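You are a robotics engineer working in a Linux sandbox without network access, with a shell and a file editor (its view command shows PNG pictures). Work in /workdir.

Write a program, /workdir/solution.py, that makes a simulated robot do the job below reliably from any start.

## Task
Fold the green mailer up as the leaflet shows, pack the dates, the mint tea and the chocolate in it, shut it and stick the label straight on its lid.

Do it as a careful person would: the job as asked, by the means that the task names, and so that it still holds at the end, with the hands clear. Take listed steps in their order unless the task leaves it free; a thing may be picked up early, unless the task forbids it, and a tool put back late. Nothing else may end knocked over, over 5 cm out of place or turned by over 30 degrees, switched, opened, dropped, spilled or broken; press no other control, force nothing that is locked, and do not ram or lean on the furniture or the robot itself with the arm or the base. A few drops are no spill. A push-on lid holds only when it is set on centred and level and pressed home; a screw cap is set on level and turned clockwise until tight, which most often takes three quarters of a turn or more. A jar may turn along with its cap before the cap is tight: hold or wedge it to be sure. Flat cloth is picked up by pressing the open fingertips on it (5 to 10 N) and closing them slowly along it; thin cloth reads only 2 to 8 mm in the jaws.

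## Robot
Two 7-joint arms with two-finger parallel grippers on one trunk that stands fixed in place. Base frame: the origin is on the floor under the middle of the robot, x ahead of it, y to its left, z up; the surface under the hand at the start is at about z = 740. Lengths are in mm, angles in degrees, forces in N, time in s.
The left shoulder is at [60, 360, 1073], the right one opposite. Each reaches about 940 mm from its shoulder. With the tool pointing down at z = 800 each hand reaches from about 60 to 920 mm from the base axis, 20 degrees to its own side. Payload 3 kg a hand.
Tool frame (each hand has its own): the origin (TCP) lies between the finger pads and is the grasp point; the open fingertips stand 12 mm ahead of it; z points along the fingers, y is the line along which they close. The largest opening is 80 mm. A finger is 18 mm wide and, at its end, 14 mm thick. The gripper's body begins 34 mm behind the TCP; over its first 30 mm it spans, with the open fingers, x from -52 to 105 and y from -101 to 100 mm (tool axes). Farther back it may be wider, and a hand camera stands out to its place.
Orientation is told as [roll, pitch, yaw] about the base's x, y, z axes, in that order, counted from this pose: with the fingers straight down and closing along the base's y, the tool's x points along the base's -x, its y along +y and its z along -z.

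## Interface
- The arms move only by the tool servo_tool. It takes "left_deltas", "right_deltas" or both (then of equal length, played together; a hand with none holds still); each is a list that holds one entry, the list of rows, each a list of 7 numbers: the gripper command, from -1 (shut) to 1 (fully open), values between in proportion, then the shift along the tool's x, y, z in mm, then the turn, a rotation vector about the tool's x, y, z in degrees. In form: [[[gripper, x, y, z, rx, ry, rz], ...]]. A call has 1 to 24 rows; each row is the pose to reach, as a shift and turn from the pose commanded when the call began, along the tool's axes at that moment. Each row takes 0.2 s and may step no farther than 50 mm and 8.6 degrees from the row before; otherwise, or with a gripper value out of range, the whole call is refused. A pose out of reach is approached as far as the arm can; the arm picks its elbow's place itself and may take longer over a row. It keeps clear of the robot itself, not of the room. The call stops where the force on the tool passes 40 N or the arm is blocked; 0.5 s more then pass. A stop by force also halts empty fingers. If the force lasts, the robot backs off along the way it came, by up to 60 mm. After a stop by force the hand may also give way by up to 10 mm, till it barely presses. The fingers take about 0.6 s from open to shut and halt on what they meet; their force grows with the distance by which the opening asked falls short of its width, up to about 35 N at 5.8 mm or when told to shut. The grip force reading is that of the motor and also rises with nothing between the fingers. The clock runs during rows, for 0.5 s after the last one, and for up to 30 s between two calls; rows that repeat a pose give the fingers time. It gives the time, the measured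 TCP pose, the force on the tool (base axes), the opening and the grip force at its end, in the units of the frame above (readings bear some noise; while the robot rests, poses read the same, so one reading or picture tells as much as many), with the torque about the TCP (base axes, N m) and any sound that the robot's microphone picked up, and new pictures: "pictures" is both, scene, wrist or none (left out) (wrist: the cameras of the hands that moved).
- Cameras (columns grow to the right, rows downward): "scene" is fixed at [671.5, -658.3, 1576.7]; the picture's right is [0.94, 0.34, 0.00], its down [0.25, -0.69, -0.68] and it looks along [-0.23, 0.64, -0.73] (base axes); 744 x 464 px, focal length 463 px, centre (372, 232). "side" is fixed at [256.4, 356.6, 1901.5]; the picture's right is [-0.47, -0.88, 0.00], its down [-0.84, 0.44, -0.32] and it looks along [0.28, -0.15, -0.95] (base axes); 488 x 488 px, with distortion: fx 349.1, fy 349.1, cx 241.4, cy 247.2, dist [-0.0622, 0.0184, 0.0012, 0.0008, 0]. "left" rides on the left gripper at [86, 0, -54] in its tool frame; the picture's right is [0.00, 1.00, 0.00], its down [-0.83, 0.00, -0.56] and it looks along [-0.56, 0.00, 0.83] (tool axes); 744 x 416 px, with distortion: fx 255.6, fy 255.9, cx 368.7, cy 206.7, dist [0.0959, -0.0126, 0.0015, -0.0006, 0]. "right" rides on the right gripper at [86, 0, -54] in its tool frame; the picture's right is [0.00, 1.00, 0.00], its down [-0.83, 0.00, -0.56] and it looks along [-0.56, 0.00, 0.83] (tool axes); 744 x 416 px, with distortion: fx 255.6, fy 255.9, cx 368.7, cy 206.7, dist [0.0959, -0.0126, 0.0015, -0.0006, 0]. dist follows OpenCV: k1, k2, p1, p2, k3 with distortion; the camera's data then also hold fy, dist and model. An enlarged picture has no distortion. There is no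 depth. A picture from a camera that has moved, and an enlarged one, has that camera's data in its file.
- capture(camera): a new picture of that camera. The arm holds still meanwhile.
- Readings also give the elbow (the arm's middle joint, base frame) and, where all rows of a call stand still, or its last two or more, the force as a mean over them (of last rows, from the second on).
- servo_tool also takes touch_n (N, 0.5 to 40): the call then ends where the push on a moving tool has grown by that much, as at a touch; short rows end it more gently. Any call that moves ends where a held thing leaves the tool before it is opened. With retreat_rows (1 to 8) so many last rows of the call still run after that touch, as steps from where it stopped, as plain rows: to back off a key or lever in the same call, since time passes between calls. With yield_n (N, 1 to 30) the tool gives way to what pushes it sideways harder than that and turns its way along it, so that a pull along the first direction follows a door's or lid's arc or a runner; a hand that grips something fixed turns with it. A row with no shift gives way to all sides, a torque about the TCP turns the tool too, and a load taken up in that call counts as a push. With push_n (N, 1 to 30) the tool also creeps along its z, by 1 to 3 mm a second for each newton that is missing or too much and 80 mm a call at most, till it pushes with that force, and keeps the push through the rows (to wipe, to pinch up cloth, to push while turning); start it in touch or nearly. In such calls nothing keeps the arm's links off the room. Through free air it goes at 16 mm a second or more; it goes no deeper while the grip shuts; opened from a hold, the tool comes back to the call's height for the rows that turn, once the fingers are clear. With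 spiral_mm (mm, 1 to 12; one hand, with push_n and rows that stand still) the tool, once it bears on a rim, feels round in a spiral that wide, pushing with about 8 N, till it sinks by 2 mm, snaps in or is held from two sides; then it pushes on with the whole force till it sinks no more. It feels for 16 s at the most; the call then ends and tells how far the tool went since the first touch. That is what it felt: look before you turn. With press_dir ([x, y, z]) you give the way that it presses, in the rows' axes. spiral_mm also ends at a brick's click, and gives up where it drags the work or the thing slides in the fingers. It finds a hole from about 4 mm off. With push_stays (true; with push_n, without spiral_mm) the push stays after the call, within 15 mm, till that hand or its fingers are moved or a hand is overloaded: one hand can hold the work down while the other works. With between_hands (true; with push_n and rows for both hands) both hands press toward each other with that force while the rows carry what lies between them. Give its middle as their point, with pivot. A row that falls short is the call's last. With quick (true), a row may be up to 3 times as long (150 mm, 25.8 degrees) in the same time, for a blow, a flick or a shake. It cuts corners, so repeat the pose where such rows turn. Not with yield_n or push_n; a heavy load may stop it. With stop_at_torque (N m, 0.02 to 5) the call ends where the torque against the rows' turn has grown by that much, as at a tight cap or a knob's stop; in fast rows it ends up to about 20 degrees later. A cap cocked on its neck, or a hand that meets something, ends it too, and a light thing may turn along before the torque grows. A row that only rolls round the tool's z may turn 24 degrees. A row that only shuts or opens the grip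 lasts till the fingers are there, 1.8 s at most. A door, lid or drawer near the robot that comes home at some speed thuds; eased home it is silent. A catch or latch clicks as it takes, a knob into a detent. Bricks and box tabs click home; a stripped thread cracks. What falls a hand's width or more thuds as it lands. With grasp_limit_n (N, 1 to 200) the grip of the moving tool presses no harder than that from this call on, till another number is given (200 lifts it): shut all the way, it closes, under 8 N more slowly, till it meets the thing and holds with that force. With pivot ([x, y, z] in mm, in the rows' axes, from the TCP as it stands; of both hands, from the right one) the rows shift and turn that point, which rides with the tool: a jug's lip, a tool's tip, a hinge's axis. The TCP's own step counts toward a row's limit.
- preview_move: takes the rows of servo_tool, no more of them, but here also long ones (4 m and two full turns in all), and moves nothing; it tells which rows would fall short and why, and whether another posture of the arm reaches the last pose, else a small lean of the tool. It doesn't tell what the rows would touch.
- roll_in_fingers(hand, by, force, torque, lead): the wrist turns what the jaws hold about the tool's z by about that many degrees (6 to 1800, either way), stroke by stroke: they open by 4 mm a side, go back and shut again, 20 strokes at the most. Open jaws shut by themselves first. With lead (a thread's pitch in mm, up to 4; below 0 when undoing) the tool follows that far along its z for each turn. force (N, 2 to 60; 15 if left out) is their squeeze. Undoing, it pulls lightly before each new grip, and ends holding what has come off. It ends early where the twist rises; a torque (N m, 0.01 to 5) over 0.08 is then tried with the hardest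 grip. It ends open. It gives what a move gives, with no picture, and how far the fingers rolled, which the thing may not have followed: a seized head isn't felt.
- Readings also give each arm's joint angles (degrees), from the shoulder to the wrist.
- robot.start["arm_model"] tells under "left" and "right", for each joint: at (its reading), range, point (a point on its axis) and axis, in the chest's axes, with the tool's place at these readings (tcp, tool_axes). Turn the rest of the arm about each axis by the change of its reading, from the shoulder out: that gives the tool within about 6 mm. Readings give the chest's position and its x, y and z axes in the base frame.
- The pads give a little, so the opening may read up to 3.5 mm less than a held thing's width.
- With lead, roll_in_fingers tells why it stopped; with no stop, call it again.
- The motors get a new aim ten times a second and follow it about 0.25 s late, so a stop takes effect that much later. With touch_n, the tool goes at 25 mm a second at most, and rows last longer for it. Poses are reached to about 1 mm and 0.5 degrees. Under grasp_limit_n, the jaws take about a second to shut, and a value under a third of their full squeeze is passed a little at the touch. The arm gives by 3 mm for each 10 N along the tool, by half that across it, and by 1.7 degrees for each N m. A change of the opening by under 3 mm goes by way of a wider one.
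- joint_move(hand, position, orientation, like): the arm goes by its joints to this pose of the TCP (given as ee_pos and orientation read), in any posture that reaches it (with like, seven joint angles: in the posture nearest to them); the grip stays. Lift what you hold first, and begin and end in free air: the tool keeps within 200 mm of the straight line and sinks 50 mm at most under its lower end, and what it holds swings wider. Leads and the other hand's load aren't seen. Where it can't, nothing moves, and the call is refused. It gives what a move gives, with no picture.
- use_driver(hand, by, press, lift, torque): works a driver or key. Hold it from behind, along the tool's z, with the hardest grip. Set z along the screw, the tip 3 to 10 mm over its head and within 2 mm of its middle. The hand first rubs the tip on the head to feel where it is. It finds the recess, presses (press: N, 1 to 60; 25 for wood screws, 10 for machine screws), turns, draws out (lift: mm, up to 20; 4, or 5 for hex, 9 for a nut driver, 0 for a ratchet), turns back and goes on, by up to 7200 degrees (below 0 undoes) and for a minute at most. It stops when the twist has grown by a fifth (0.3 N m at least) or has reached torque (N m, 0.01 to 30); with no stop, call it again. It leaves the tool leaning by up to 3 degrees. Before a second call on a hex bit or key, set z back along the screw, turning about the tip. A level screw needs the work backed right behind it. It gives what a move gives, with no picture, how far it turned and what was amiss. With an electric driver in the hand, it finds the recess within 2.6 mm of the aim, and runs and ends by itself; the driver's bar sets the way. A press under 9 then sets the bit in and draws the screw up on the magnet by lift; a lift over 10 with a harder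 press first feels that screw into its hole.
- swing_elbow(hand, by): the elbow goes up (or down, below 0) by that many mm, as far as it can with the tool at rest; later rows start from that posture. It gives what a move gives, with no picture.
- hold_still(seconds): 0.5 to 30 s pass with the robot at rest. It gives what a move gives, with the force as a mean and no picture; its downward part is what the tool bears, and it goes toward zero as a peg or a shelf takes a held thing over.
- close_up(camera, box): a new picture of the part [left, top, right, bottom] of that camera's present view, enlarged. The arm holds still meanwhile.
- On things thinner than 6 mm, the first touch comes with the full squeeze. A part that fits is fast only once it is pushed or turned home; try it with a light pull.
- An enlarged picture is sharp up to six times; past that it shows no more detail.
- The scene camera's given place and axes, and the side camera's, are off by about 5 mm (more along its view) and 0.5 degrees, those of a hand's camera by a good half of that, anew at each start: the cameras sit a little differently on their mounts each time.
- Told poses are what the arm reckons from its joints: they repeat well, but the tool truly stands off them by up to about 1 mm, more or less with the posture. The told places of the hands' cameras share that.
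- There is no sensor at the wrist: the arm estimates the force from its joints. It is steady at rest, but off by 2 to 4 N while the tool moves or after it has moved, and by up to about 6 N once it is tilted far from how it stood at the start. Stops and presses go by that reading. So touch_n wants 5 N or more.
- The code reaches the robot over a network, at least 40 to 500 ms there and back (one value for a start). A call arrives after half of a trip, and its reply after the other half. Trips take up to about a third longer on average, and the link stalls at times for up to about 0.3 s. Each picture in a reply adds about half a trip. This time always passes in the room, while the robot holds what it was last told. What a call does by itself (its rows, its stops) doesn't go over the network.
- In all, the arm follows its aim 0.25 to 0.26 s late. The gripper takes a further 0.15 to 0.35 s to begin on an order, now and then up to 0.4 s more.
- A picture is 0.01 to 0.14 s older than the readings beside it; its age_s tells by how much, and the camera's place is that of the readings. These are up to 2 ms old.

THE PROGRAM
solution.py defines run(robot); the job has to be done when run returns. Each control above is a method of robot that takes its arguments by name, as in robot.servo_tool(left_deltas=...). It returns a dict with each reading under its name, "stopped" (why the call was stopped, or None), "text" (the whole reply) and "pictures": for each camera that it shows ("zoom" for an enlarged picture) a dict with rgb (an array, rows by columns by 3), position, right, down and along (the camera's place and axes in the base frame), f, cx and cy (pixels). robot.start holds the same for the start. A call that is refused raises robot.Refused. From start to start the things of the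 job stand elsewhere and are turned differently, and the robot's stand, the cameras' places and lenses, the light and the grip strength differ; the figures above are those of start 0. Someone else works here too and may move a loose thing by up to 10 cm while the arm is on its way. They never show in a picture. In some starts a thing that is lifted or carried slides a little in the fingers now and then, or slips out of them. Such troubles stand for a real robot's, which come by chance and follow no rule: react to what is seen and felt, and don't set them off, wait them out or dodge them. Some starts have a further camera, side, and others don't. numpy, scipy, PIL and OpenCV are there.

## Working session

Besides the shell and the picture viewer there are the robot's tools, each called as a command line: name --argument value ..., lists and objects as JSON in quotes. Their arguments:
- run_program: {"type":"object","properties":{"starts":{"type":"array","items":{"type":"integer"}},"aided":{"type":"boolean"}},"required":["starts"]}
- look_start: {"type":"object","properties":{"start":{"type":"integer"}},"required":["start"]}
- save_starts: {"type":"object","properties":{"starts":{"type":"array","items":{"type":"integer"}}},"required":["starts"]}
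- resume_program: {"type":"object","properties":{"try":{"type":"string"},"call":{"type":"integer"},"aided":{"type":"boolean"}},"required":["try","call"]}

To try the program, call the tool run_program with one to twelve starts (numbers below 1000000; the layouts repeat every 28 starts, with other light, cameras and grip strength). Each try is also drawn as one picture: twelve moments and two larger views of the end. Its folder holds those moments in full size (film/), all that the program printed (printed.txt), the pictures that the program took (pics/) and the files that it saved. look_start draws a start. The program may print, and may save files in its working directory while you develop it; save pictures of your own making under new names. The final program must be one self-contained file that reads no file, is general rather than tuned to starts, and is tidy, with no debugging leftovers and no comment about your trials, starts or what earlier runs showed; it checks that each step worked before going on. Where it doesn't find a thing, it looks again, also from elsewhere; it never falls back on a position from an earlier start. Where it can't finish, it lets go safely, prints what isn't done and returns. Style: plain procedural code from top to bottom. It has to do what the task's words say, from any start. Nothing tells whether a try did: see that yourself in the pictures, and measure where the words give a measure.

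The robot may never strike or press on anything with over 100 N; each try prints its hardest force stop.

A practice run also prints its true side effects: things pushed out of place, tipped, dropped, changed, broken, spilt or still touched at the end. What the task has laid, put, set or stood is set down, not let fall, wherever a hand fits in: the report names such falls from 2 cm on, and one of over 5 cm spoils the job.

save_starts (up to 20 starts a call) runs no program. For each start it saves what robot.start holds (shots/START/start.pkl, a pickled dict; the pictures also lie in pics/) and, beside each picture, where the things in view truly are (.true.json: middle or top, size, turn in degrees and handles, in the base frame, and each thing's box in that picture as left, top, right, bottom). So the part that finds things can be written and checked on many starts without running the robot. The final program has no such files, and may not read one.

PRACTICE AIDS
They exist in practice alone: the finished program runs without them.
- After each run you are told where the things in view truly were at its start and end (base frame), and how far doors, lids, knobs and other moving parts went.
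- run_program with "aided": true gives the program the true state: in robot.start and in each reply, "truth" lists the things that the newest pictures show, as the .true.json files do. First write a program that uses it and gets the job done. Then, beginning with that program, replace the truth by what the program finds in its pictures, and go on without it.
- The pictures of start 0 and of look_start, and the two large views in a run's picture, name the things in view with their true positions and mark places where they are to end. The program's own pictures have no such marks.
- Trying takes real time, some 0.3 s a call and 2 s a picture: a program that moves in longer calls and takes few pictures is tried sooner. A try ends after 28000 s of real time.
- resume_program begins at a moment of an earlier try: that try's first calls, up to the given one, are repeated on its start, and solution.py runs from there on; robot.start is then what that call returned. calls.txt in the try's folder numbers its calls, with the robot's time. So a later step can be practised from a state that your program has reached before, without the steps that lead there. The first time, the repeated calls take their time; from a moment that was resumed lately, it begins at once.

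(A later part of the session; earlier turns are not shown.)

```bash
cd /workdir && cat src/10_base.py src/20_vision.py
```

```text
"""Fold the green mailer, pack the three goods, shut it and stick the label on its lid.

Lengths are in mm, angles in degrees, forces in N. The mailer's frame has its origin on the table
under the middle of the base panel, x toward the lid, y to the left and z up.
"""
from contextlib import suppress
from types import SimpleNamespace

import cv2
import numpy as np
from scipy import ndimage
from scipy.spatial.transform import Rotation

SIDE = {'left': 1, 'right': -1}
OTHER = {'left': 'right', 'right': 'left'}
SHOULDER = {'left': (60, 360), 'right': (60, -360)}
TABLE_Z = 740.0
DOWN = np.diag([-1.0, 1.0, -1.0, 1.0])  # the tool with its fingers straight down
TIP = (0, 0, 12)                        # the fingertips in the tool's frame
FIST = 2                                # the opening of fingers that push and hold nothing
BACK = 16                               # the backs of such fingers, from the tool's axis

HALF_CARD = 1.5   # half of the card's thickness
WALL_X = 51.3     # creases of the front and the back wall
WALL_Y = 103.0    # creases of the outer side walls
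HEIGHT = 73.0     # of the walls
LID_DEPTH = 99.3
TUCK_DEPTH = 66.4

rig = SimpleNamespace(robot=None, reply=None, aim={}, grip={}, holds={}, put_back={})
room = SimpleNamespace(places={})  # where the things lie, and how far each spot is from them
known = {}  # all that was measured: the mailer's pose and folds, the cameras' seats


class Setback(Exception):
    """A step did not work."""


# ---------------------------------------------------------------- geometry

def unit(angle):
    return np.array([np.cos(np.radians(angle)), np.sin(np.radians(angle))])


def wrap(angle, middle=0.0, period=360.0):
    return (angle - middle + period / 2) % period - period / 2 + middle


def ramp(value, start, end):
    return np.clip((value - start) / (end - start), 0, 1)


def shift(x, y, z):
    pose = np.eye(4)
    pose[:3, 3] = x, y, z
    return pose


def turn(x=0.0, y=0.0, z=0.0):
    """The turn by a rotation vector."""
    pose = np.eye(4)
    pose[:3, :3] = cv2.Rodrigues(np.radians([x, y, z]))[0]
    return pose


def turn_of(pose):
    return Rotation.from_matrix(pose[:3, :3]).as_rotvec(degrees=True)


def yaw_of(pose):
    return np.degrees(np.arctan2(pose[1, 0], pose[0, 0]))


def apart(a, b):
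    """How far two poses differ: by their places, or by how far their turn moves the hand's body."""
    return max(np.linalg.norm(a[:3, 3] - b[:3, 3]), 1.7 * np.linalg.norm(turn_of(a.T @ b)))


def out_of(pose, points):
    return np.asarray(points) @ pose[:3, :3].T + pose[:3, 3]


def into(pose, points):
    return (np.asarray(points) - pose[:3, 3]) @ pose[:3, :3]


def unit_rows(vectors):
    return vectors / np.maximum(np.linalg.norm(vectors, axis=-1, keepdims=True), 1e-9)


def mailer(values=known):
    return shift(values['x'], values['y'], values['z']) @ turn(z=values['yaw'])


# ---------------------------------------------------------------- motion

def at(x, y, z, yaw=0, lx=0, ly=0, grip=None, point=TIP, frame=None):
    """A waypoint with a point of the tool at (x, y, z); the hand leans by lx, ly toward +x, +y."""
    frame = mailer() if frame is None else frame
    posture = turn(y=lx) @ turn(x=-ly) @ turn(z=yaw) @ DOWN
    return frame @ shift(x, y, z) @ posture @ shift(*-np.array(point, float)), grip


def by(hand, x=0, y=0, z=0, grip=None):
    """A waypoint shifted from the hand's present aim along the mailer's axes."""
    return shift(*mailer()[:3, :3] @ [x, y, z]) @ rig.aim[hand], grip


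def measured(hand):
    pose = shift(*rig.reply[hand + '_ee_pos'])
    pose[:3, :3] = Rotation.from_euler('xyz', rig.reply[hand + '_orientation'], degrees=True).as_matrix()
    return pose @ DOWN


def tip(hand):
    return into(mailer(), out_of(measured(hand), TIP))


def opening(hand):
    return rig.reply[hand + '_grip_width']


def coordinates(hand, pose):
    """Place, lean and yaw of a pose, with the yaw on the side to which the wrist can turn."""
    up = -pose[:3, 2]
    lean = unit_rows(np.cross([0, 0, 1], up)) * np.degrees(np.arccos(np.clip(up[2], -1, 1)))
    yaw = wrap(yaw_of(turn(*-lean) @ pose @ DOWN), SIDE[hand] * (0.9 * np.linalg.norm(lean) - 50))
    return np.r_[pose[:3, 3], lean[:2], yaw]


def pose_from(c):
    return shift(*c[:3]) @ turn(c[3], c[4]) @ turn(z=c[5]) @ DOWN


def rows_through(ways, step, swing):
    """Each hand's rows through its waypoints, in time with the other; fast legs ease out."""
    rows = {hand: [(rig.aim[hand], rig.grip[hand])] for hand in ways}
    for leg in range(max(map(len, ways.values()))):
        legs, length, angle = {}, 0, 0
        for hand, way in ways.items():
            pose, grip = way[min(leg, len(way) - 1)]
            a, b = coordinates(hand, rows[hand][-1][0]), coordinates(hand, pose)
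            legs[hand] = a, b, rows[hand][-1][1] if grip is None else grip
            probes = [pose_from(c) for c in np.linspace(a, b, 5)]
            angle = max(angle, *[4 * np.linalg.norm(turn_of(p.T @ q)) for p, q in zip(probes, probes[1:])])
            length = max(length, np.linalg.norm(b[:3] - a[:3]))
        count = max(1, int(np.ceil(max(length / step, angle / swing) - 1e-3)))
        shares = [i / count for i in range(1, count)]
        if length / count > 14:
            shares += [1 - 0.4 / count, 1 - 0.12 / count]
        for hand, (a, b, grip) in legs.items():
            rows[hand] += [(pose_from(a + share * (b - a)), grip) for share in shares + [1]]
    return {hand: rows[hand][1:] for hand in ways}


def delta(hand, pose, grip):
    change = np.linalg.inv(rig.aim[hand]) @ pose
    return np.r_[np.clip(grip / 40 - 1, -1, 1), change[:3, 3], turn_of(change)].tolist()


def move(ways, step=40, swing=8, wait=0, retreat=True, **options):
    """Move hands through their waypoints by at most `step` and `swing` a row, then rest `wait` rows."""
    rows = {hand: way + way[-1:] * wait for hand, way in rows_through(ways, step, swing).items()}
    done, total = 0, max(map(len, rows.values()))
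    while done < total:
        deltas = {hand + '_deltas': [[delta(hand, *row) for row in rows[hand][done:done + 24]]] for hand in ways}
        reply = rig.reply = rig.robot.servo_tool(**deltas, **options)
        trouble = reply['stopped']
        for hand in ways:
            rig.aim[hand], rig.grip[hand] = rows[hand][done:done + 24][-1]
            short = apart(rig.aim[hand], measured(hand)) if f'{hand} hand out of reach' in reply['text'] else 0
            if trouble or 'push_n' in options or short > 3:
                rig.aim[hand] = measured(hand)
            if short > 10:
                trouble = 'a pose is out of reach'
        if trouble and 'held thing left' in trouble and trouble.startswith('stopped in row '):
            done += max(1, int(trouble.split()[3]) - 1)
        elif trouble:
            rig.aim = {hand: measured(hand) for hand in SIDE}
            if retreat:
                move({hand: [row_before(hand, rows[hand][:done + 24])] for hand in ways}, step=10, retreat=False)
            raise Setback(trouble)
        else:
            done += 24


def row_before(hand, rows):
    """A waypoint a little way back along the rows on which a hand got stuck."""
    distances = [apart(pose, measured(hand)) for pose, _ in rows]
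    passed = [index for index in range(np.argmin(distances)) if distances[index] > 25]
    return rows[max(passed, default=0)][0], None


def go(hand, *way, **options):
    move({hand: way}, **options)


def settle(hand, *way, **options):
    """Move to a place in free air and there take the aim from the readings, as a press offsets it."""
    go(hand, *way, wait=2, **options)
    if apart(rig.aim[hand], measured(hand)) > 1:
        rig.aim[hand] = measured(hand)


def bear_down(hand, force):
    """Aim below the surface until the give of the arm makes up the force."""
    goal = rig.reply[hand + '_contact_force'][2] + force
    for _ in range(5):
        missing = goal - rig.reply[hand + '_contact_force'][2]
        if abs(missing) > 2.5:
            go(hand, by(hand, z=-0.3 * missing), step=2, wait=1)


def keep_pushing(hand, force):
    """Push straight down until the hand moves again, also through stops of the other hand."""
    bear_down(hand, 0.7 * force)
    go(hand, by(hand), wait=4, push_n=force, push_stays=True, press_dir=(-rig.aim[hand][2, :3]).tolist())


def unwind(hand):
    """Bring an arm whose wrist has wound up back to its plain posture, if there is a way."""
    with suppress(rig.robot.Refused):
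        rig.reply = rig.robot.joint_move(hand=hand, position=[480, SIDE[hand] * 360, TABLE_Z + 300],
                                         orientation=[0, 0, 0], like=[0, -18, 0, 140, 0, 56, 0])
        rig.aim[hand] = measured(hand)


def dwell(seconds):
    rig.reply = rig.robot.hold_still(seconds=seconds)


# ---------------------------------------------------------------- the mailer as a hinged sheet

def rectangle(x0, x1, y0, y1):
    return [(x0, y0), (x1, y0), (x1, y1), (x0, y1)]


def mailer_panels():
    """For each panel: the one it hangs on, a point of its crease, the crease's axis, its outline."""
    panels = {
        'base': (None, (51.3, 0), (0, 1), rectangle(-51.3, 51.3, -103, 103)),
        'front': ('base', (-51.3, 0), (0, 1), rectangle(-124.3, -51.3, -100, 100)),
        'back': ('base', (51.3, 0), (0, -1), rectangle(51.3, 124.3, -100, 100)),
        'lid': ('back', (124.3, 0), (0, -1), rectangle(124.3, 223.6, -92, 92)),
        'tuck': ('lid', (223.6, 0), (0, -1), [(223.6, -87), (268, -87), (283.5, -80.5), (290, -65),
                                              (290, 65), (283.5, 80.5), (268, 87), (223.6, 87)])}
    ear = np.array([(54.5, 100), (122, 100), (120.5, 123), (106, 146.5), (54.5, 146.5)])
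    wing = [(126.5, 92), (128, 104), (134, 119), (146, 135.5), (168, 155.5), (195, 155.5), (217, 92)]
    inner = [(-48.5, 183), (48.5, 183), (45.5, 253), (-45.5, 253)]
    for hand, s in SIDE.items():
        for name, parent, y, outline in (
                ('front ear', 'front', 100, ear * [-1, 1]), ('back ear', 'back', 100, ear),
                ('wing', 'lid', 92, wing), ('outer', 'base', 103, rectangle(-52.5, 52.5, 103, 176)),
                ('rim', hand + ' outer', 176, rectangle(-48.5, 48.5, 176, 183)),
                ('inner', hand + ' rim', 183, inner)):
            panels[f'{hand} {name}'] = parent, (0, s * y), (s, 0), np.array(outline) * [1, s]
    return panels


def make_sheet(outlines, half, spacing):
    """Convex panels as half planes, and points along their borders with the outward normals."""
    planes, points, normals, owner = {}, [], [], []
    for name, outline in outlines.items():
        corners = np.array(outline, float)
        sides = np.roll(corners, -1, axis=0) - corners
        outward = unit_rows(sides[:, ::-1] * [1, -1])
        outward *= np.sign(outward[0] @ (corners[0] - corners.mean(axis=0)))
        planes[name] = outward, (outward * corners).sum(axis=1)
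        for corner, side, normal in zip(corners, sides, outward):
            count = int(np.linalg.norm(side) / spacing)
            for i in range(count):
                points.append([*corner + side * (i + 1) / (count + 1), half])
                normals.append([*normal, 0])
                owner.append(name)
    points, normals = np.array(points), np.array(normals)
    beyond = (points + 0.5 * normals)[:, :2]
    crease = np.any([(beyond @ n.T - d).max(axis=1) < 0 for n, d in planes.values()], axis=0)
    return SimpleNamespace(planes=planes, points=points, normals=normals, crease=crease, half=half,
                           owner=np.array([list(planes).index(name) for name in owner]))


def panel_poses(values):
    """The base counts as a fold too: a barely raised lid outweighs it and tips it up."""
    poses = {}
    for name, (parent, crease, axis, _) in PANELS.items():
        fold = turn(axis[0] * values[name], axis[1] * values[name])
        fold[:3, 3] = [*crease, HALF_CARD] - fold[:3, :3] @ [*crease, HALF_CARD]
        poses[name] = (poses[parent] if parent else mailer(values)) @ fold
    return np.array(list(poses.values()))


PANELS = mailer_panels()
FOLDS = {name: (-45 if 'ear' in name else -9, 111) for name in PANELS} | {'base': (0, 30), 'lid': (-81, 96)}
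BOX = make_sheet({name: panel[3] for name, panel in PANELS.items()}, HALF_CARD, 6)
BOX.poses, BOX.colour = panel_poses, 'green'
FRINGE = 0.25  # pixels of a border that the colour masks lose
SEAT = {hand: [f'{hand} camera {i}' for i in range(6)] for hand in SIDE}


# ---------------------------------------------------------------- pictures

def picture(hand):
    """A picture from a hand's camera, with its colours sorted and the hands that may hide things."""
    shot = rig.robot.capture(camera=hand)['pictures'][hand]
    return make_view(hand, shot, {h: (measured(h), opening(h)) for h in SIDE})


def make_view(hand, shot, hands):
    pose = shift(*shot['position'])
    pose[:3, :3] = np.transpose([shot['right'], shot['down'], shot['along']])
    rgb = cv2.GaussianBlur(np.asarray(shot['rgb'], np.float32), (0, 0), 0.6) + 6
    red, blue = np.log(rgb[..., 0] / rgb[..., 1]), np.log(rgb[..., 2] / rgb[..., 1])
    light = rgb.min(axis=2) / np.percentile(rgb.max(axis=2), 90)
    colours = {
        'green': ramp(-red, 0.02, 0.32) * ramp(-blue, 0, 0.08),
        'white': ramp(light, 0.45, 0.65) * ramp(abs(red - blue), 0.4, 0.2),
        'wood': (red > 0.08) & (red - blue > 0.3),
        'dates': ramp(red + blue, 0.1, 0.3) * ramp(red, 0.05, 0.15),
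        'mint tea': ramp(-red, 0.1, 0.3) * ramp(blue, -0.18, -0.1) * ramp(blue, 0.18, 0.1),
        'chocolate': ramp(red - blue, 0.8, 1.0)}
    return SimpleNamespace(hand=hand, shot=shot, pose=pose, hands=hands,
                           colours={name: np.float32(mask) for name, mask in colours.items()})


def camera(view, values=known):
    seat = [values[name] for name in SEAT[view.hand]]
    return view.pose @ shift(*seat[:3]) @ turn(*seat[3:])


def project(view, points, values=known):
    """Pixels of points; those outside of the lens's field get a place outside of the picture."""
    shot, local = view.shot, into(camera(view, values), points)
    x, y = np.moveaxis(np.clip(local[..., :2] / np.maximum(local[..., 2:], 1), -1.9, 1.9), -1, 0)
    k1, k2, p1, p2, k3 = shot.get('dist', np.zeros(5))
    r = np.minimum(x * x + y * y, 4)
    radial = 1 + r * (k1 + r * (k2 + r * k3))
    u = x * radial + 2 * p1 * x * y + p2 * (r + 2 * x * x)
    v = y * radial + 2 * p2 * x * y + p1 * (r + 2 * y * y)
    return np.stack([shot['f'] * u + shot['cx'], shot.get('fy', shot['f']) * v + shot['cy']], axis=-1) - 0.5


def sample(view, colour, pixels):
    return cv2.remap(view.colours[colour], np.float32(pixels), None, cv2.INTER_LINEAR, borderMode=cv2.BORDER_REPLICATE)


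def in_picture(view, pixels):
    return np.all((pixels > 4) & (pixels < np.array(view.shot['rgb'].shape[1::-1]) - 5), axis=-1)


def in_sight(view, points):
    """Which points lie within the picture and behind no part of a hand."""
    seen = in_picture(view, project(view, points))
    for hand, (pose, grip) in view.hands.items():
        parts = [((-23, -104, -130), (23, 104, -32)), ((-55, -20, -83), (-25, 20, -42))]
        for s in (1, -1):
            parts += [((-11, s * (grip / 2 - 2), -10), (11, s * (grip / 2 + 18), 15)),
                      ((-13, s * (grip / 2 + 4), -36), (13, s * (grip / 2 + 28), -10))]
        if hand != view.hand:
            parts += [((25, -17, -100), (108, 17, -47)), ((-55, -100, -290), (55, 100, -100))]
        eye = into(pose, camera(view)[:3, 3])
        rays = into(pose, points) - eye + 1e-9
        for low, high in parts:
            a, b = (low - eye) / rays, (high - eye) / rays
            seen &= np.minimum(a, b).max(axis=-1).clip(0) > np.maximum(a, b).min(axis=-1).clip(None, 1)
    return seen


# ---------------------------------------------------------------- fitting a sheet to pictures

def placed(poses, owner, points):
    return np.einsum('nij,nj->ni', poses[owner, :3, :3], points) + poses[owner, :3, 3]


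def crossings(sheet, poses, eye, points):
    """By how far the line of sight to each point misses each panel, and how far ahead of the point."""
    miss, ahead = [], []
    for pose, (normals, offsets) in zip(poses, sheet.planes.values()):
        start = into(pose, eye)
        rays = into(pose, points) - start
        share = (sheet.half - start[2]) / (rays[:, 2] + 1e-9)
        outside = ((start[:2] + share[:, None] * rays[:, :2]) @ normals.T - offsets).max(axis=1)
        miss.append(np.where(share > 0, outside, np.inf))
        ahead.append((1 - share) * np.linalg.norm(rays, axis=1))
    return np.array(miss), np.array(ahead)


def borders(sheet, view, values):
    """The border points at which the picture should change from the sheet's colour to another."""
    poses, eye = sheet.poses(values), camera(view, values)[:3, 3]
    axes = poses[sheet.owner, :3, :3]
    to_eye = eye - placed(poses, sheet.owner, sheet.points)
    pixel = np.linalg.norm(to_eye, axis=1) / view.shot['f']
    to_eye = np.einsum('nji,nj->ni', axes, unit_rows(to_eye))
    face, edge = to_eye[:, 2], (to_eye * sheet.normals).sum(axis=1)
    points = sheet.points + sheet.half * (
        np.outer(np.sign(face) * np.where(sheet.crease, -edge, 1), [0, 0, 1])
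        + (sheet.crease * abs(face))[:, None] * sheet.normals)
    reach = (2.5 * pixel / np.maximum(abs(face), 0.15))[:, None] * sheet.normals
    spots, beside = placed(poses, sheet.owner, points), placed(poses, sheet.owner, points + reach)
    seen = in_sight(view, spots) & (abs(face) > 0.08)
    other = np.arange(len(poses))[:, None] != sheet.owner
    miss, ahead = crossings(sheet, poses, eye, spots)
    seen &= ~np.any(other & ((miss < 4) & (ahead > 5) | (miss < 0) & (ahead > 0)), axis=0)
    clear = ~np.any(other & (crossings(sheet, poses, eye, beside)[0] < 0), axis=0)
    seen &= clear | (~sheet.crease & (2 * sheet.half * edge > 1.8 * pixel))
    along = np.cross([0, 0, 1], sheet.normals[seen])
    pixels = project(view, spots[seen], values)
    tangent = project(view, placed(poses, sheet.owner[seen], points[seen] + along), values) - pixels
    outward = unit_rows(tangent[:, ::-1] * [1, -1])
    outward *= np.sign(((project(view, beside[seen], values) - pixels) * outward).sum(axis=1))[:, None]
    return SimpleNamespace(owner=sheet.owner[seen], points=points[seen], pixels=pixels, outward=outward)


def match(sheet, view, values, reach):
    """The borders with their offsets, in pixels, to the nearest step of colour within reach."""
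    found = borders(sheet, view, values)
    found.offset = found.strength = np.zeros(len(found.owner))
    if len(found.owner):
        steps = np.arange(-reach - 3, reach + 3.1, 0.25)
        lines = sample(view, sheet.colour, found.pixels[:, None] + steps[:, None] * found.outward[:, None])
        drop = ndimage.correlate1d(lines, np.r_[np.ones(10), 0, -np.ones(10)] / 10, axis=1)
        peaks = (drop > 0.35) & (drop == ndimage.maximum_filter1d(drop, 13, axis=1)) & (abs(steps) <= reach)
        merit = peaks * drop * np.exp(-(steps / reach) ** 2)
        found.offset, found.strength = steps[merit.argmax(axis=1)] + FRINGE, 1.0 * peaks.any(axis=1)
    return found


def agreement(sheet, views, values, tolerance=2.0):
    """For each panel, how many border points find their step of colour, and how many should."""
    hits, counts = np.zeros((2, len(sheet.planes)))
    for view in views:
        found = match(sheet, view, values, tolerance)
        hits += np.bincount(found.owner, found.strength, len(hits))
        counts += np.bincount(found.owner, None, len(hits))
    return hits, counts


def fit(sheet, views, values, spread, reaches=(16, 10, 6, 4, 3)):
    """The values that lay the sheet's borders on the pictures; `spread` tells how far each may be off."""
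    names, sigma = list(spread), np.array(list(spread.values()), float)
    first = np.array([values[name] for name in names])
    for reach in reaches:
        found = [match(sheet, view, values, reach) for view in views]
        slopes = []
        for name in names:
            nudged = {**values, name: values[name] + 0.1}
            poses = sheet.poses(nudged)
            slopes.append(np.concatenate([
                ((project(view, placed(poses, f.owner, f.points), nudged) - f.pixels) * f.outward).sum(axis=1)
                for view, f in zip(views, found)]) / 0.1)
        slopes = np.transpose(slopes)
        offset, strength = np.concatenate([[f.offset, f.strength] for f in found], axis=1)
        now, change = np.array([values[name] for name in names]), np.zeros(len(names))
        for scale in reach * np.array([1, 0.6, 0.4, 0.3, 0.25]):
            weighted = slopes.T * (0.2 * strength / (1 + ((offset - slopes @ change) / scale) ** 2) ** 2)
            change = np.linalg.solve(weighted @ slopes + np.diag(sigma ** -2),
                                     weighted @ offset - (now - first) / sigma ** 2)
        values = {**values, **dict(zip(names, now + change))}
    return values
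```

```bash
cd /workdir && cat src/30_find.py
```

```text
# ---------------------------------------------------------------- finding things

GOODS = {'dates': (120, 45), 'chocolate': (120, 42), 'mint tea': (110, 46)}
GOODS_HEIGHT = 16
BOARD_HEIGHT = 9
LABEL_SIZE = 70
FEEDER_HEIGHT = 75
LABEL_SHIFT = [f'label {name}' for name in ('x', 'y', 'z', 'roll', 'pitch', 'yaw')]
LABEL_PINCH = 24.4  # the label's frame lies this far from its middle, level with the fingertips


def label_poses(values):
    offset = [values[name] for name in LABEL_SHIFT]
    return np.array([values['label'] @ shift(*offset[:3]) @ turn(*offset[3:])])


LABEL = make_sheet({'label': rectangle(LABEL_PINCH - 35, LABEL_PINCH + 35, -35, 35)}, 0, 3)
LABEL.poses, LABEL.colour = label_poses, 'white'


def grid(xs, ys, z=0.0):
    return np.stack(np.broadcast_arrays(np.reshape(xs, (-1, 1)), np.reshape(ys, (1, -1)), float(z)), axis=-1)


def search(views, values, span, swing):
    """The mailer's pose at which the pictures are green inside of its outline and not around it."""
    poses = panel_poses(values)
    probes = np.concatenate([placed(poses, BOX.owner, BOX.points + out * BOX.normals)
                             for out in (-25, -10, 10, 25)])[::13]
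    signs = [np.where(crossings(BOX, poses, camera(view)[:3, 3], probes)[0].min(axis=0) < 0, 1, -1) for view in views]
    steps = np.arange(-span, span + 1, 15)
    shifts = grid(steps, steps).reshape(-1, 1, 3)
    trials = []
    for yaw in np.arange(-swing, swing + 1, 6):
        points = out_of(mailer(values) @ turn(z=yaw), into(mailer(values), probes)) + shifts
        merit = 0
        for view, sign in zip(views, signs):
            pixels = project(view, points)
            merit += ((sample(view, 'green', pixels) - 0.3) * in_picture(view, pixels)) @ sign
        trials.append((merit.max(), *shifts[merit.argmax(), 0, :2], yaw))
    _, x, y, yaw = max(trials)
    return {**values, 'x': values['x'] + x, 'y': values['y'] + y, 'yaw': wrap(values['yaw'] + yaw)}


def scan(views, values, name, low, high):
    """The angle of one fold that explains the most borders."""
    trials = []
    for angle in np.arange(low, high + 1, 3.0):
        hits, counts = agreement(BOX, views, {**values, name: angle}, 5)
        trials.append((hits.sum() - 0.3 * counts.sum(), angle))
    return max(trials)[1]


def measure(views, values, doubts):
    """Fit the mailer; `doubts` gives the range of each fold that may have changed."""
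    spread = {**dict.fromkeys(FOLDS, 2), 'base': 0.01, 'x': 20, 'y': 20, 'yaw': 8}
    for reaches in ((24, 16, 10, 6), (12, 8, 5, 3)):
        for name, (low, high) in doubts.items():
            values = {**values, name: scan(views, values, name, low, high)}
            spread[name] = 10
        values = fit(BOX, views, values, spread, reaches)
    hits, counts = agreement(BOX, views, values, 3)
    misfits = [name for name, hit, count in zip(PANELS, hits, counts) if hit < 0.6 * count - 2]
    return SimpleNamespace(values=values, hits=hits.sum(), quality=hits.sum() / max(counts.sum(), 60), misfits=misfits)


def look(doubts=None):
    """Measure the mailer anew with both cameras; search for it, and for its folds, where they do not fit."""
    views, doubts = [picture(hand) for hand in SIDE], doubts or {}
    best = measure(views, known, doubts)
    if best.quality < 0.75:
        other = measure(views, search(views, known, 120, 30), doubts)
        best = other if other.hits > best.hits + 8 else best
    if best.misfits:
        suspects = best.misfits + [PANELS[name][0] for name in best.misfits]
        other = measure(views, best.values, {name: FOLDS[name] for name in FOLDS if name in suspects})
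        best = other if other.hits > best.hits + 8 else best
    if best.quality < 0.5:
        raise Setback('the mailer does not look as it should')
    known.update(best.values)


def find_patch(views, colour, size, heights, centre, span):
    """The rectangle of a size that shows a colour best at all heights: its merit and its frame."""
    cell = span / 100
    steps = np.arange(-100, 101) * cell
    votes, chances = 0, 1e-3
    for view in views:
        layers = [grid(centre[0] + steps, centre[1] + steps, known['z'] + height) for height in heights]
        seen = in_sight(view, layers[-1]) / np.linalg.norm(layers[-1] - view.pose[:3, 3], axis=-1) ** 4 * 1e12
        votes += seen * np.min([sample(view, colour, project(view, points)) for points in layers], axis=0)
        chances += seen
    mask = cv2.morphologyEx(votes / chances, cv2.MORPH_CLOSE, disc(5 / cell))
    near = steps[abs(steps) < size[0] * 0.7 + 12]
    trials = []
    for yaw in range(0, 180, 2):
        outside = (abs(into(turn(z=yaw), grid(near, near))[..., :2]) - np.divide(size, 2)).max(axis=-1)
        inside = np.clip(0.5 - outside / cell, 0, 1)
        around = (outside < 12) - inside
        merit = cv2.filter2D(mask, -1, inside / inside.sum() - around / around.sum(), borderType=cv2.BORDER_REPLICATE)
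        trials.append((merit.max(), *steps[list(np.unravel_index(merit.argmax(), merit.shape))], yaw))
    merit, x, y, yaw = max(trials)
    return merit, shift(centre[0] + x, centre[1] + y, known['z'] + heights[0]) @ turn(z=yaw)


def find_good(views, name, centre, span, floors=(0, BOARD_HEIGHT)):
    """The frame under the middle of a good, with x along it, or None."""
    merit, frame = max((find_patch(views, name, GOODS[name], (floor, floor + GOODS_HEIGHT), centre, span)
                        for floor in floors), key=lambda trial: trial[0])
    return frame if merit > 0.45 else None


def find_label(views, centre, span):
    """The frame of the label at the feeder's height, with x away from the robot, or None."""
    merit, frame = find_patch(views, 'white', (LABEL_SIZE, LABEL_SIZE), [FEEDER_HEIGHT], centre, span)
    if merit < 0.4:
        return None
    return shift(*frame[:3, 3]) @ turn(z=wrap(yaw_of(frame), 0, 90)) @ shift(-LABEL_PINCH, 0, 0)


def fit_label(views, frame, spread):
    """The label's offset from the frame where it should be, and its own frame."""
    values = {**known, 'label': frame, **dict.fromkeys(LABEL_SHIFT, 0.0)}
    values = fit(LABEL, views, values, dict(zip(LABEL_SHIFT, spread)), (24, 16, 10, 6, 4, 3))
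    hits, counts = agreement(LABEL, views, values, 3)
    if hits[0] < 0.5 * max(counts[0], 40):
        raise Setback('the label is not where it should be')
    return [values[name] for name in LABEL_SHIFT], label_poses(values)[0]


def disc(radius):
    return cv2.getStructuringElement(cv2.MORPH_ELLIPSE, (2 * round(radius) + 1,) * 2)


def look_down(frame, x, y, z, yaw, lx, ly):
    """Pictures from both hands, held at mirrored poses."""
    move({hand: [at(x, s * y, z, -s * yaw, lx, s * ly, 80, frame=frame)] for hand, s in SIDE.items()}, wait=3)
    return [picture(hand) for hand in SIDE]


def survey(attempt):
    """Find all things, and on the flat mailer measure how the hands' cameras truly sit."""
    known.update(dict.fromkeys([*PANELS, *SEAT['left'], *SEAT['right']], 0.0), x=520.0, y=0.0, z=TABLE_Z, yaw=0.0)
    high = look_down(mailer(), -60 + 50 * attempt, 330 - 60 * attempt, 340, 0, 20, 0)
    high += look_down(mailer(), 20, 170, 320, 0, 5, 0)
    known.update(fit(BOX, high, search(high, known, 240, 180), {'x': 30, 'y': 30, 'yaw': 10}))
    over = shift(np.clip(known['x'], 470, 560), known['y'] / 2, TABLE_Z)
    near = look_down(over, 0, 130, 230, 90, 0, 0) + look_down(over, -40, 150, 190, 0, -5, 15)
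    spread = {'x': 30, 'y': 30, 'z': 0.5, 'yaw': 10}
    for hand in SIDE:
        spread.update(zip(SEAT[hand], (3, 3, 4, 0.4, 0.4, 0.4)))
    known.update(fit(BOX, high + near, known, spread, (16, 10, 6, 4, 3, 2)))
    for view in high + near:
        hits, counts = agreement(BOX, [view], known)
        if hits.sum() < 0.6 * counts.sum():
            raise Setback('the flat mailer was not found')
    room.places = {name: find_good(high, name, (550, 200), 500, [BOARD_HEIGHT]) for name in GOODS}
    room.places['label'] = find_label(high, (550, -300), 400)
    for name, frame in room.places.items():
        if frame is None:
            raise Setback(f'the {name} was not found')
    map_room(high + near)
```

```bash
cd /workdir && cat src/40_room.py src/50_hold.py src/60_fold.py
```

```text
# ---------------------------------------------------------------- room on the table

CELL = 5
MAP = grid(np.arange(-100, 1300, CELL), np.arange(-900, 900, CELL))
SPOTS = grid(np.arange(350, 720, 10), np.arange(-250, 310, 10))  # where the mailer may be put

# For each stage: where the hands pass low beside the mailer, and the points that each has to reach.
STAGES = {
    'wing': ([(120, 320, -175, -90), (230, 275, -235, -175)], [('right', 215, -130), ('left', -25, 20)]),
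    'walls': ([(290, 410, -75, 5), (-100, 100, 190, 335)], [('right', 300, -50), ('right', -120, -36), ('left', 0, 210)]),
    'left': ([(-130, 70, 100, 400)], [('left', -30, 260), ('right', -50, -60)]),
    'right': ([(-130, 70, -385, -100)], [('right', -30, -260), ('left', -50, 60)]),
    'lid': ([(-100, 160, -230, -100), (-60, 250, -90, 330)], [('left', -40, 70), ('right', -40, -100)])}


def cells(points):
    index = np.rint((points[..., :2] - MAP[0, 0, :2]) / CELL).astype(int).clip(0, np.array(MAP.shape[:2]) - 1)
    return index[..., 0], index[..., 1]


def within(frame, x0, x1, y0, y1):
    x, y, _ = np.moveaxis(into(frame, MAP), -1, 0)
    return (x > x0) & (x < x1) & (y > y0) & (y < y1)


def distance_from(mask):
    return CELL * (ndimage.distance_transform_edt(~mask) - ndimage.distance_transform_edt(mask))


def map_room(views):
    """Map the table: a spot is free if some picture shows bare wood there, or the mailer lies on it."""
    table = MAP + [0, 0, known['z']]
    free = np.any([in_sight(view, table) & (sample(view, 'wood', project(view, table)) > 0.5) for view in views], axis=0)
    free = cv2.morphologyEx(np.uint8(free), cv2.MORPH_OPEN, disc(2))
    flat = into(mailer(), MAP)[..., :2]
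    for normals, offsets in BOX.planes.values():
        free |= (flat @ normals.T - offsets).max(axis=-1) < 10
    parts = ndimage.label(cv2.morphologyEx(free, cv2.MORPH_CLOSE, disc(4)))[0]
    free = parts == parts[cells(mailer()[:3, 3])]
    room.edge = np.percentile(MAP[free.argmax(axis=0)[free.any(axis=0)], 0, 0], 45)
    board = np.any([within(room.places[name], -72, 72, -45, 45) for name in GOODS], axis=0)
    feeder = within(room.places['label'], -12, 135, -62, 62)
    tall = feeder | (~free & (MAP[..., 0] > room.edge + 60) & (distance_from(board | feeder) > 50))
    room.from_tall, room.from_board = distance_from(tall), distance_from(board)


def crowding(places, yaw, zones=(), reaches=()):
    """How badly the hands would fare with the mailer at each of these places."""
    cost = np.zeros(places.shape[:-1])
    for x0, x1, y0, y1 in zones:
        points = out_of(turn(z=yaw), grid(np.linspace(x0, x1, 9), np.linspace(y0, y1, 9)).reshape(-1, 3))
        cost += ((25 - room.from_tall[cells(places[..., None, :] + points)].min(axis=-1)).clip(0) / 6) ** 2
    for hand, x, y in reaches:
        radius = np.linalg.norm((places + out_of(turn(z=yaw), (x, y, 0)))[..., :2] - SHOULDER[hand], axis=-1)
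        cost += ((radius - 770).clip(0) / 6) ** 2 + ((380 - radius).clip(0) / 15) ** 2
    return cost


def obstruction(yaw, margin=20):
    """How badly the mailer itself would fit at each spot, with a margin to the board."""
    points = into(mailer(), placed(panel_poses(known), BOX.owner, BOX.points))[::3]
    index = cells(SPOTS[..., None, :] + out_of(turn(z=yaw), points))
    return (((20 - room.from_tall[index].min(axis=-1)).clip(0) / 4) ** 2
            + (5 * (1 - room.from_board[index].min(axis=-1) / margin).clip(0)) ** 2
            + ((room.edge + 90 - SPOTS[..., 0]).clip(0) / 6) ** 2)


def plan_slide(stage, slack=2.5):
    """Poses (x, y, yaw) that lead the mailer to the best place for a stage; none if it stands well."""
    def cost(yaw):
        liking = ((SPOTS[..., 0] - 470) / 60) ** 2 + ((SPOTS[..., 1] - 30) / 150) ** 2 + (yaw / 12) ** 2
        return liking + obstruction(yaw, 120 if stage == 'lid' else 20) + crowding(SPOTS, yaw, *STAGES[stage])

    away = np.linalg.norm(SPOTS[..., :2] - [known['x'], known['y']], axis=-1)
    costs = {yaw: cost(yaw) for yaw in range(-25, 26, 5)}
    goal = min(costs, key=lambda yaw: costs[yaw].min())
    if cost(wrap(known['yaw'])).flat[away.argmin()] < costs[goal].min() + slack:
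        return []
    yaws = np.linspace(wrap(known['yaw']), goal, max(9, int(abs(wrap(known['yaw']) - goal) / 5)))[1:]
    effort = 0.1 * (grid(range(-4, 5), range(-4, 5)) ** 2).sum(axis=-1)
    totals = [away ** 2]
    for yaw in yaws:
        totals.append(ndimage.grey_erosion(totals[-1], structure=-effort, mode='nearest') + obstruction(yaw))
    path, onward = [], 100 * costs[goal]
    for yaw, total in zip(yaws[::-1], totals[::-1]):
        spot = SPOTS.reshape(-1, 3)[(total + onward).argmin()]
        path.insert(0, (spot[0], spot[1], yaw))
        onward = 0.001 * ((SPOTS - spot) ** 2).sum(axis=-1) + 1e9 * (abs(SPOTS - spot).max(axis=-1) > 41)
    return path


# ---------------------------------------------------------------- holding the mailer

def side_of(hand):
    """The side of the mailer that lies toward this hand."""
    return SIDE[hand] if abs(wrap(known['yaw'])) < 90 else -SIDE[hand]


def park(hand, *way, y=200):
    """Bring a hand to its own side of the mailer, from where its camera sees all of it."""
    s = SIDE[hand]
    frame = shift(max(known['x'], 440), known['y'], known['z']) @ turn(z=np.clip(wrap(known['yaw'], 0, 180), -20, 20))
    settle(hand, *way, at(-20, s * y, 170, 0, 0, s * 15, 80, frame=frame))


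def let_go(hand):
    """Put back what the hand carries, draw its fingers out along their length and park it."""
    if hand in rig.put_back and opening(hand) > 10:
        go(hand, by(hand, z=max(0, 170 - tip(hand)[2])), *rig.put_back[hand], step=12)
    rig.put_back.pop(hand, None)
    hold = rig.holds.pop(hand, None)
    if hold in (None, 'front wall'):
        go(hand, by(hand, grip=min(80, opening(hand) + (60 if hold else 12))), wait=2, grasp_limit_n=5)
    way = []
    if tip(hand)[2] < 160 or abs(tip(hand)[1]) < 150:
        clear = shift(0, 0, 25) @ rig.aim[hand] @ shift(0, 0, -10)
        way = [(clear, None), (clear @ shift(0, 0, -75), None)]
    go(hand, by(hand), *way, step=20, grasp_limit_n=200)
    park(hand)


def approach(hand, way):
    """Go along a way that is given relative to the mailer, and again if that has been moved meanwhile."""
    for _ in range(3):
        before = mailer()
        settle(hand, *way())
        look()
        if apart(before, mailer()) < 8:
            return
    raise Setback('the mailer does not stay put')


def press_on(hand, hold, x, y, z, force, **posture):
    """Hold the mailer down with two spread fingertips."""
    approach(hand, lambda: [at(x, y, z + 90, **posture), at(x, y, z + 45, **posture)])
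    go(hand, at(x, y, z + 8, **posture), at(x, y, z + 4, **posture), step=8)
    rig.holds[hand] = hold
    bear_down(hand, force)
    known['base'] = 0.0


def pinch_front_wall(hand, flip=0):
    """Take the front wall between the fingers: firmly if it is upright, lightly if it slants."""
    def fork(above, angle, grip=56):
        x, z = (61 if upright else 56) * unit(angle)
        return at(-WALL_X - x - upright * above / 4, s * 60, z - 8.5 + above, flip - s * 90,
                  lx=lean, grip=grip, frame=panel_poses(known)[0])

    s, upright = side_of(hand), known['front'] > 75
    lean = min(-3, 85 - known['back']) if upright else 0  # keeps the hand's body off the lid
    approach(hand, lambda: [fork(90, known['front']), fork(45, known['front'])])
    go(hand, fork(30, known['front']), fork(0, known['front']), step=12)
    rig.holds[hand] = 'front wall'
    go(hand, fork(0, 90 + lean if upright else known['front'], 0), wait=8, step=2, grasp_limit_n=200 if upright else 12)
    if not 1 < opening(hand) < (8 if upright else 35):
        raise Setback('the front wall is not between the fingers')


def slide(hand, path):
    """Lead the mailer over the table by its front wall, as far along the path as the wrist can turn."""
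    def length(flip):
        wrist = wrap(known['yaw'] + flip - side_of(hand) * 90, -SIDE[hand] * 80) - wrap(known['yaw'])
        return np.argmin([abs(wrist + yaw + SIDE[hand] * 80) < 120 for _, _, yaw in path] + [False])

    flip = max((0, 180), key=length)
    path = path[:length(flip)]
    settle(OTHER[hand], at(450, -SIDE[hand] * 400, 260, 0, 0, -SIDE[hand] * 20, frame=shift(0, 0, known['z'])))
    pinch_front_wall(hand, flip)
    look({'front': (known['front'] - 9, 93)})
    grasp = np.linalg.inv(mailer()) @ rig.aim[hand]
    go(hand, *[(shift(x, y, known['z'] + 4) @ turn(z=yaw) @ grasp, None) for x, y, yaw in path], step=13, swing=5.5)
    go(hand, by(hand, z=-4), step=2, wait=1)
    known.update(zip(('x', 'y', 'yaw'), path[-1]))


def lay_out(stage):
    """Slide the flat mailer to where there is room for a stage, with its lid away from the robot."""
    for slack in (2.5, 4, 6, 9, 15):
        path = plan_slide(stage, slack)
        if not path:
            return
        slide('right', path)
        let_go('right')
        park('left')
        look({'front': (known['front'] - 15, known['front'] + 15)})
    raise Setback('the mailer did not stay where it was slid')


def hold_front_wall(hand, stage):
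    """Bring the mailer to the place for a stage and hold it down by its front wall."""
    if rig.holds.get(hand) == 'front wall':
        return
    path = plan_slide(stage)
    if path:
        slide(hand, path)
    else:
        pinch_front_wall(hand)
    keep_pushing(hand, 18)
    park(OTHER[hand])
    look()


def hold_side_wall():
    """The right hand holds the box down by the top of its right wall, clear of the lid's way."""
    if 'right' not in rig.holds:
        press_on('right', 'side wall', 0, -105, HEIGHT + 3, 0, yaw=-90, ly=-70, grip=58, point=(-8.8, 0, 9.5))
        keep_pushing('right', 22)


# ---------------------------------------------------------------- folding
# A crease springs back by a third or more, so each is bent well past its angle and held for a while.

def require(name, low, high=180):
    if not low <= known[name] <= high:
        raise Setback(f'the {name} stands at {known[name]:.0f} degrees')


def behind_wall(end, s, angle, radius, y, lx=0, skew=0, z=0.7):
    """A shut finger's flat back on the outside of the front (end -1) or back (end 1) wall."""
    cos, sin = unit(angle)
    return at(end * (WALL_X + radius * cos + HALF_CARD * sin), s * y, z + radius * sin, -s * (90 - skew),
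              lx=lx, grip=FIST, point=(0, -s * end * BACK, 12))


def lift_by_edge(hand, end, length, y, skew, squeeze, top):
    """Lift a flat panel by pressing a finger against its cut edge and leading that up an arc."""
    def edge(angle, radius, z=0.7):
        return behind_wall(end, side_of(hand), angle, radius, y, -2 * end, skew, z)

    settle(hand, edge(0, length + 6, 110), edge(0, length + 6, 8))
    go(hand, edge(0, length + 5, -0.8), edge(0, length - squeeze, -0.8), step=2)
    go(hand, *[edge(angle, length - squeeze) for angle in (3, 6, *range(10, top + 1, 10))], step=8)
    dwell(2)
    go(hand, edge(0.8 * top, length - squeeze / 2), edge(0.6 * top, length), edge(0.4 * top, length + 3),
       edge(0.4 * top, length + 15), step=10)
    park(hand, by(hand, z=90))


def raise_front_wall(attempt):
    def cost(choice):
        hand, y = choice
        s = side_of(hand)
        zones = [(-245, -120, s * (y - 22), s * (y + 22)), (-160, -120, s * y, s * (y + 105))]
        return (crowding(mailer()[:3, 3], known['yaw'], zones, [(hand, -145, s * y), (OTHER[hand], 110, -s * 35)])
                + y / 40 + SIDE[hand] * wrap(known['yaw'], 0, 180) / 50)

    if known['front'] < 33:
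        hand, y = min([(hand, y) for hand in SIDE for y in (40, 65, 88)], key=cost)
        park(hand)
        s = side_of(hand)
        if s == SIDE[hand]:
            posture = {'lx': 38, 'point': (-7.5, 0, 11)}
        else:
            posture = {'yaw': 180 - s * 30, 'lx': 17.3, 'ly': -s * 10, 'point': (6.5, 0, 12)}
        press_on(OTHER[hand], 'base', 11, s * (y - 75), 3, 22, grip=80, **posture)
        look()
        lift_by_edge(hand, -1, HEIGHT, y, 0, (10, 12, 8)[attempt % 3], 80)
        let_go(OTHER[hand])
        look({'front': (0, 70)})
    require('front', 33)


def raise_back_wall(attempt):
    if known['back'] < 9:
        lay_out('wing')
        press_on('left', 'base', -20, 20, 3, 23, lx=14, grip=80)
        look()
        lift_by_edge('right', 1, 154, 126, 19, (7, 9, 5)[attempt % 3], 50)
        look({'back': (0, 36), 'lid': (-9, 21)})
        let_go('left')
        look({'base': (0, 30)})
    require('back', 9)


def hold_left_flap():
    if 'left' not in rig.holds:
        lay_out('walls')
        press_on('left', 'flap', 0, 210, 3, 25, yaw=-90, ly=8, grip=72)


def fold_back_wall(attempt):
    """Lead the tuck flap's end over, slide down the lid and bend the back wall far forward."""
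    def end(angle, out, z):
        x, up = (HEIGHT + LID_DEPTH + TUCK_DEPTH - 1) * unit(angle)
        return at(WALL_X + x + out, -50, up + z, 90, grip=FIST, point=(0, BACK, 12))

    def wall(angle, radius, lx):
        return behind_wall(1, -1, angle, radius, np.interp(radius, (80, 215), (-10, 50)), lx)

    hold_left_flap()
    look()
    start, top = known['back'] + 0.7 * known['lid'] + 0.3 * known['tuck'], 152 + 2 * attempt
    over = [(90, 220, 0), (100, 220, 8), (110, 220, 16), (120, 220, 24), (130, 215, 30), (130, 80, 30), (130, 64, 28)]
    go('right', at(100, -200, 290, 90, grip=FIST), end(start, 12, 50), end(start, 12, -14))
    go('right', *[end(angle, -4 if angle < 60 else 0, -15) for angle in np.arange(start, 85, 10)],
       *[wall(*place) for place in over], step=13)
    go('right', *[wall(angle, 64, 22) for angle in (132, 136, 140)], step=3)
    go('right', *[wall(angle, 64, 22) for angle in (145, 150, 154, top)], step=1)
    dwell(8)
    back = [(148, 64, 22), (135, 64, 28), (130, 80, 30), (125, 150, 34), (120, 215, 28), *over[2::-1]]
    go('right', *[wall(*place) for place in back], end(80, 0, -15), end(76, 5, -15), step=13.5)
    park('right', by('right', z=55), at(60, -200, 280, 60))
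    known.update(back=87.0, lid=1.0)
    look({'back': (60, 96), 'left back ear': (-45, 0), 'right back ear': (-45, 0)})
    require('back', 79)


def fold_front_wall(attempt):
    def wall(angle, radius=60, out=0, z=0):
        cos, sin = unit(angle)
        return at(-(WALL_X + radius * cos + HALF_CARD * sin + out), -36, radius * sin + HALF_CARD * (1 - cos) + z,
                  lx=-12, grip=FIST, point=(-8.8, 0, 9.5))

    hold_left_flap()
    start = known['front']
    go('right', wall(start, HEIGHT, 16, 70), wall(start, HEIGHT, 10, -10))
    go('right', *[wall(angle, HEIGHT, -3, -12) for angle in np.arange(start, 75, 10)],
       *[wall(angle) for angle in (80, 90, 100, 110, 120, 130, 138)], step=6)
    go('right', wall(143), wall(148 + 4 * attempt), step=1)
    dwell(6)
    go('right', *[wall(angle) for angle in range(140, 60, -10)], step=13.5)
    park('right', by('right', x=-10, y=-25, z=60))
    known.update(front=88.0)
    look({'front': (60, 102), 'left front ear': (-36, 0), 'right front ear': (-36, 0)})
    require('front', 83)


def fold_ears(attempt, hand):
    """Break each ear's crease between the fingers, then push both ears in together."""
    def fork(x, y, grip, z=11.3):
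        return at(x, s * y, z, s * 90, ly=s * 52, grip=grip)

    s, ears = SIDE[hand], [f'{hand} front ear', f'{hand} back ear']
    hold_front_wall(OTHER[hand], hand)
    go(hand, at(-20, s * 230, 130, s * 20, ly=s * 25, grip=80), fork(-28, 185, 80, 60), fork(-28, 165, 80, 20))
    for end, ear in zip((-1, 1), ears):
        if known[ear] < 40:
            go(hand, fork(end * 42, 158, 80), fork(end * 42, 136, 80), fork(end * 28, 139, 80), step=8)
            closing = (141, 70), (141, 60), (140, 50), (139, 42), (138, 34), (136, 26), (134, 18), (131, 10)
            go(hand, *[fork(end * 28, y, grip) for y, grip in closing],
               fork(end * 24, 126, 10), fork(end * 20, 123, 10), wait=5)
            go(hand, *[fork(end * 20, 123, 36)] * 3, fork(end * 22, 158, 36), fork(end * 10, 158, 80), step=10)
    go(hand, fork(0, 185, 80, 50), step=13, wait=2)
    look(dict.fromkeys(ears, (-30, 105)))
    go(hand, fork(0, 158, 80), fork(0, 132, 80), step=10)
    go(hand, *[fork(0, y, grip) for y, grip in ((130, 70), (128, 60), (125, 50), (121, 40), (116, 30), (83, 30))], step=4)
    go(hand, *[fork(0, 83, grip) for grip in (34, 38, 42, 46 + attempt)])
    dwell(5)
    go(hand, *[fork(0, 83, 30)] * 3, fork(0, 160, 30), fork(0, 190, 80, 70), step=15, wait=2)
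    known.update(dict.fromkeys(ears, 88.0))
    look(dict.fromkeys(ears, (-30, 105)))
    for ear in ears:
        require(ear, 75)


def raise_side_wall(attempt, hand):
    """The holding hand lifts the mailer so that the other gets under the side flap and bends it up."""
    def under(angle, radius, z=0):
        cos, sin = unit(angle)
        return at(-30, s * (WALL_Y + radius * cos + HALF_CARD * sin), z + radius * sin, s * 90,
                  ly=s * 52, grip=FIST, point=(6.5, 0, 12))

    s, holder, outer = SIDE[hand], OTHER[hand], f'{hand} outer'
    hold_front_wall(holder, hand)
    if known[outer] < 18:
        held = measured(holder)
        grasp = shift(*tip(holder))
        tilt = mailer() @ shift(0, 0, 30) @ grasp @ turn(s * 4, 5) @ np.linalg.inv(mailer() @ grasp)
        settle(holder, (tilt @ held, None), step=8, swing=2)
        go(holder, (tilt @ held, None))
        go(hand, under(0, 175, 100), under(0, 162, 42), step=20)
        go(hand, under(0, 158, 38), under(0, 138, 38), step=8)
        move({holder: [(shift(0, 0, 2) @ held, None)], hand: [under(20, 140)]}, step=5, swing=2)
        keep_pushing(holder, 18)
        go(hand, *[under(angle, 140 - angle / 10) for angle in (30, 40, 50, 60, 70, 78)], step=10)
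        dwell(2)
        go(hand, *[under(angle, 135) for angle in (60, 50, 40, 30)], under(30, 175), step=13)
        park(hand, by(hand, z=70), y=280)
        known[outer] = 30.0
        look({outer: (0, 54), f'{hand} inner': (0, 45), 'back': (69, 93)})
    require(outer, 18)


def square_back_wall(attempt, hand):
    """Nudge the lid forward by its wing; the ear of a leaning back wall would be in the inner wall's way."""
    def behind_wing(angle, y=134, above=0):
        x, z = (WALL_X + HALF_CARD, above) + 118 * unit(angle)
        return at(x, s * y, z, s * 90, ly=s * 52, grip=FIST, point=(0, s * BACK, 12))

    s = SIDE[hand]
    hold_front_wall(OTHER[hand], hand)
    if known['back'] < 86:
        start = known['back'] - 7
        go(hand, behind_wing(start, 190, 60), behind_wing(start), step=20)
        go(hand, behind_wing(96 + attempt), step=4, wait=3)
        go(hand, behind_wing(85), behind_wing(85, 190, 60), step=13)
        park(hand, y=280)
        look({'back': (69, 93)})
    require('back', 84)


def roll_side_wall(attempt, hand):
    """Stand the side wall up, roll its inner wall in over the ears and press the tab into its slot."""
    def push(y, z, ly=-2):
        return at(-18, s * y, z, ly=s * ly, grip=80, point=(0, -s * 55, 12))

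    def end(angle, out, z):
        return push(*(WALL_Y + out, z) + 149 * unit(angle))

    def rolled(curl, angle=91, above=0):
        crest = (WALL_Y, HALF_CARD + above) + HEIGHT * unit(angle) + 7 * unit(angle + curl / 2)
        return push(*crest + 50 * unit(angle + curl) + HALF_CARD * unit(angle + curl - 90), ly=0)

    def astride(z, grip):
        return at(-12, s * 100, z, grip=grip)

    s, (outer, rim, inner) = SIDE[hand], [f'{hand} {name}' for name in ('outer', 'rim', 'inner')]
    hold_front_wall(OTHER[hand], hand)
    curl = known[rim] + known[inner]
    if known[outer] + curl < 90:
        start = known[outer] + curl / 2
        go(hand, end(start, 12, 40), end(start, 12, -18))
        go(hand, *[end(angle, -3 if angle < 60 else 0, -19) for angle in np.arange(start, 85, 10)], push(104.5, 130), step=8)
    else:
        go(hand, rolled(curl - 15, known[outer], 60), rolled(curl - 15, known[outer]), step=25)
        go(hand, *[rolled(min(curl + 15, 120), angle) for angle in np.linspace(known[outer], 91, 6)], step=4)
    go(hand, *[rolled(angle) for angle in np.linspace(min(curl + 15, 105), 105, 7)], step=5)
    go(hand, *[astride(z, grip) for z, grip in ((55, 78), (45, 66), (38, 50), (36, 35), (36, 20), (36, 0))], step=3, wait=4)
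    go(hand, astride(31, 0), step=2)
    go(hand, by(hand), wait=10, push_n=22, grasp_limit_n=7)
    go(hand, by(hand, grip=40), wait=3, grasp_limit_n=200)
    settle(hand, astride(95, 40), at(0, s * 99.5, 90, grip=FIST), step=13)
    go(hand, at(0, s * 99.5, 81), step=4)
    go(hand, by(hand), wait=7, push_n=12)
    park(hand, by(hand, z=50))
    known.update({outer: 89.0, rim: 90.0, inner: 90.0, f'{hand} front ear': 89.0, f'{hand} back ear': 89.0})
    look({outer: (41, 92), rim: (0, 93)})
    require(outer, 85)
```

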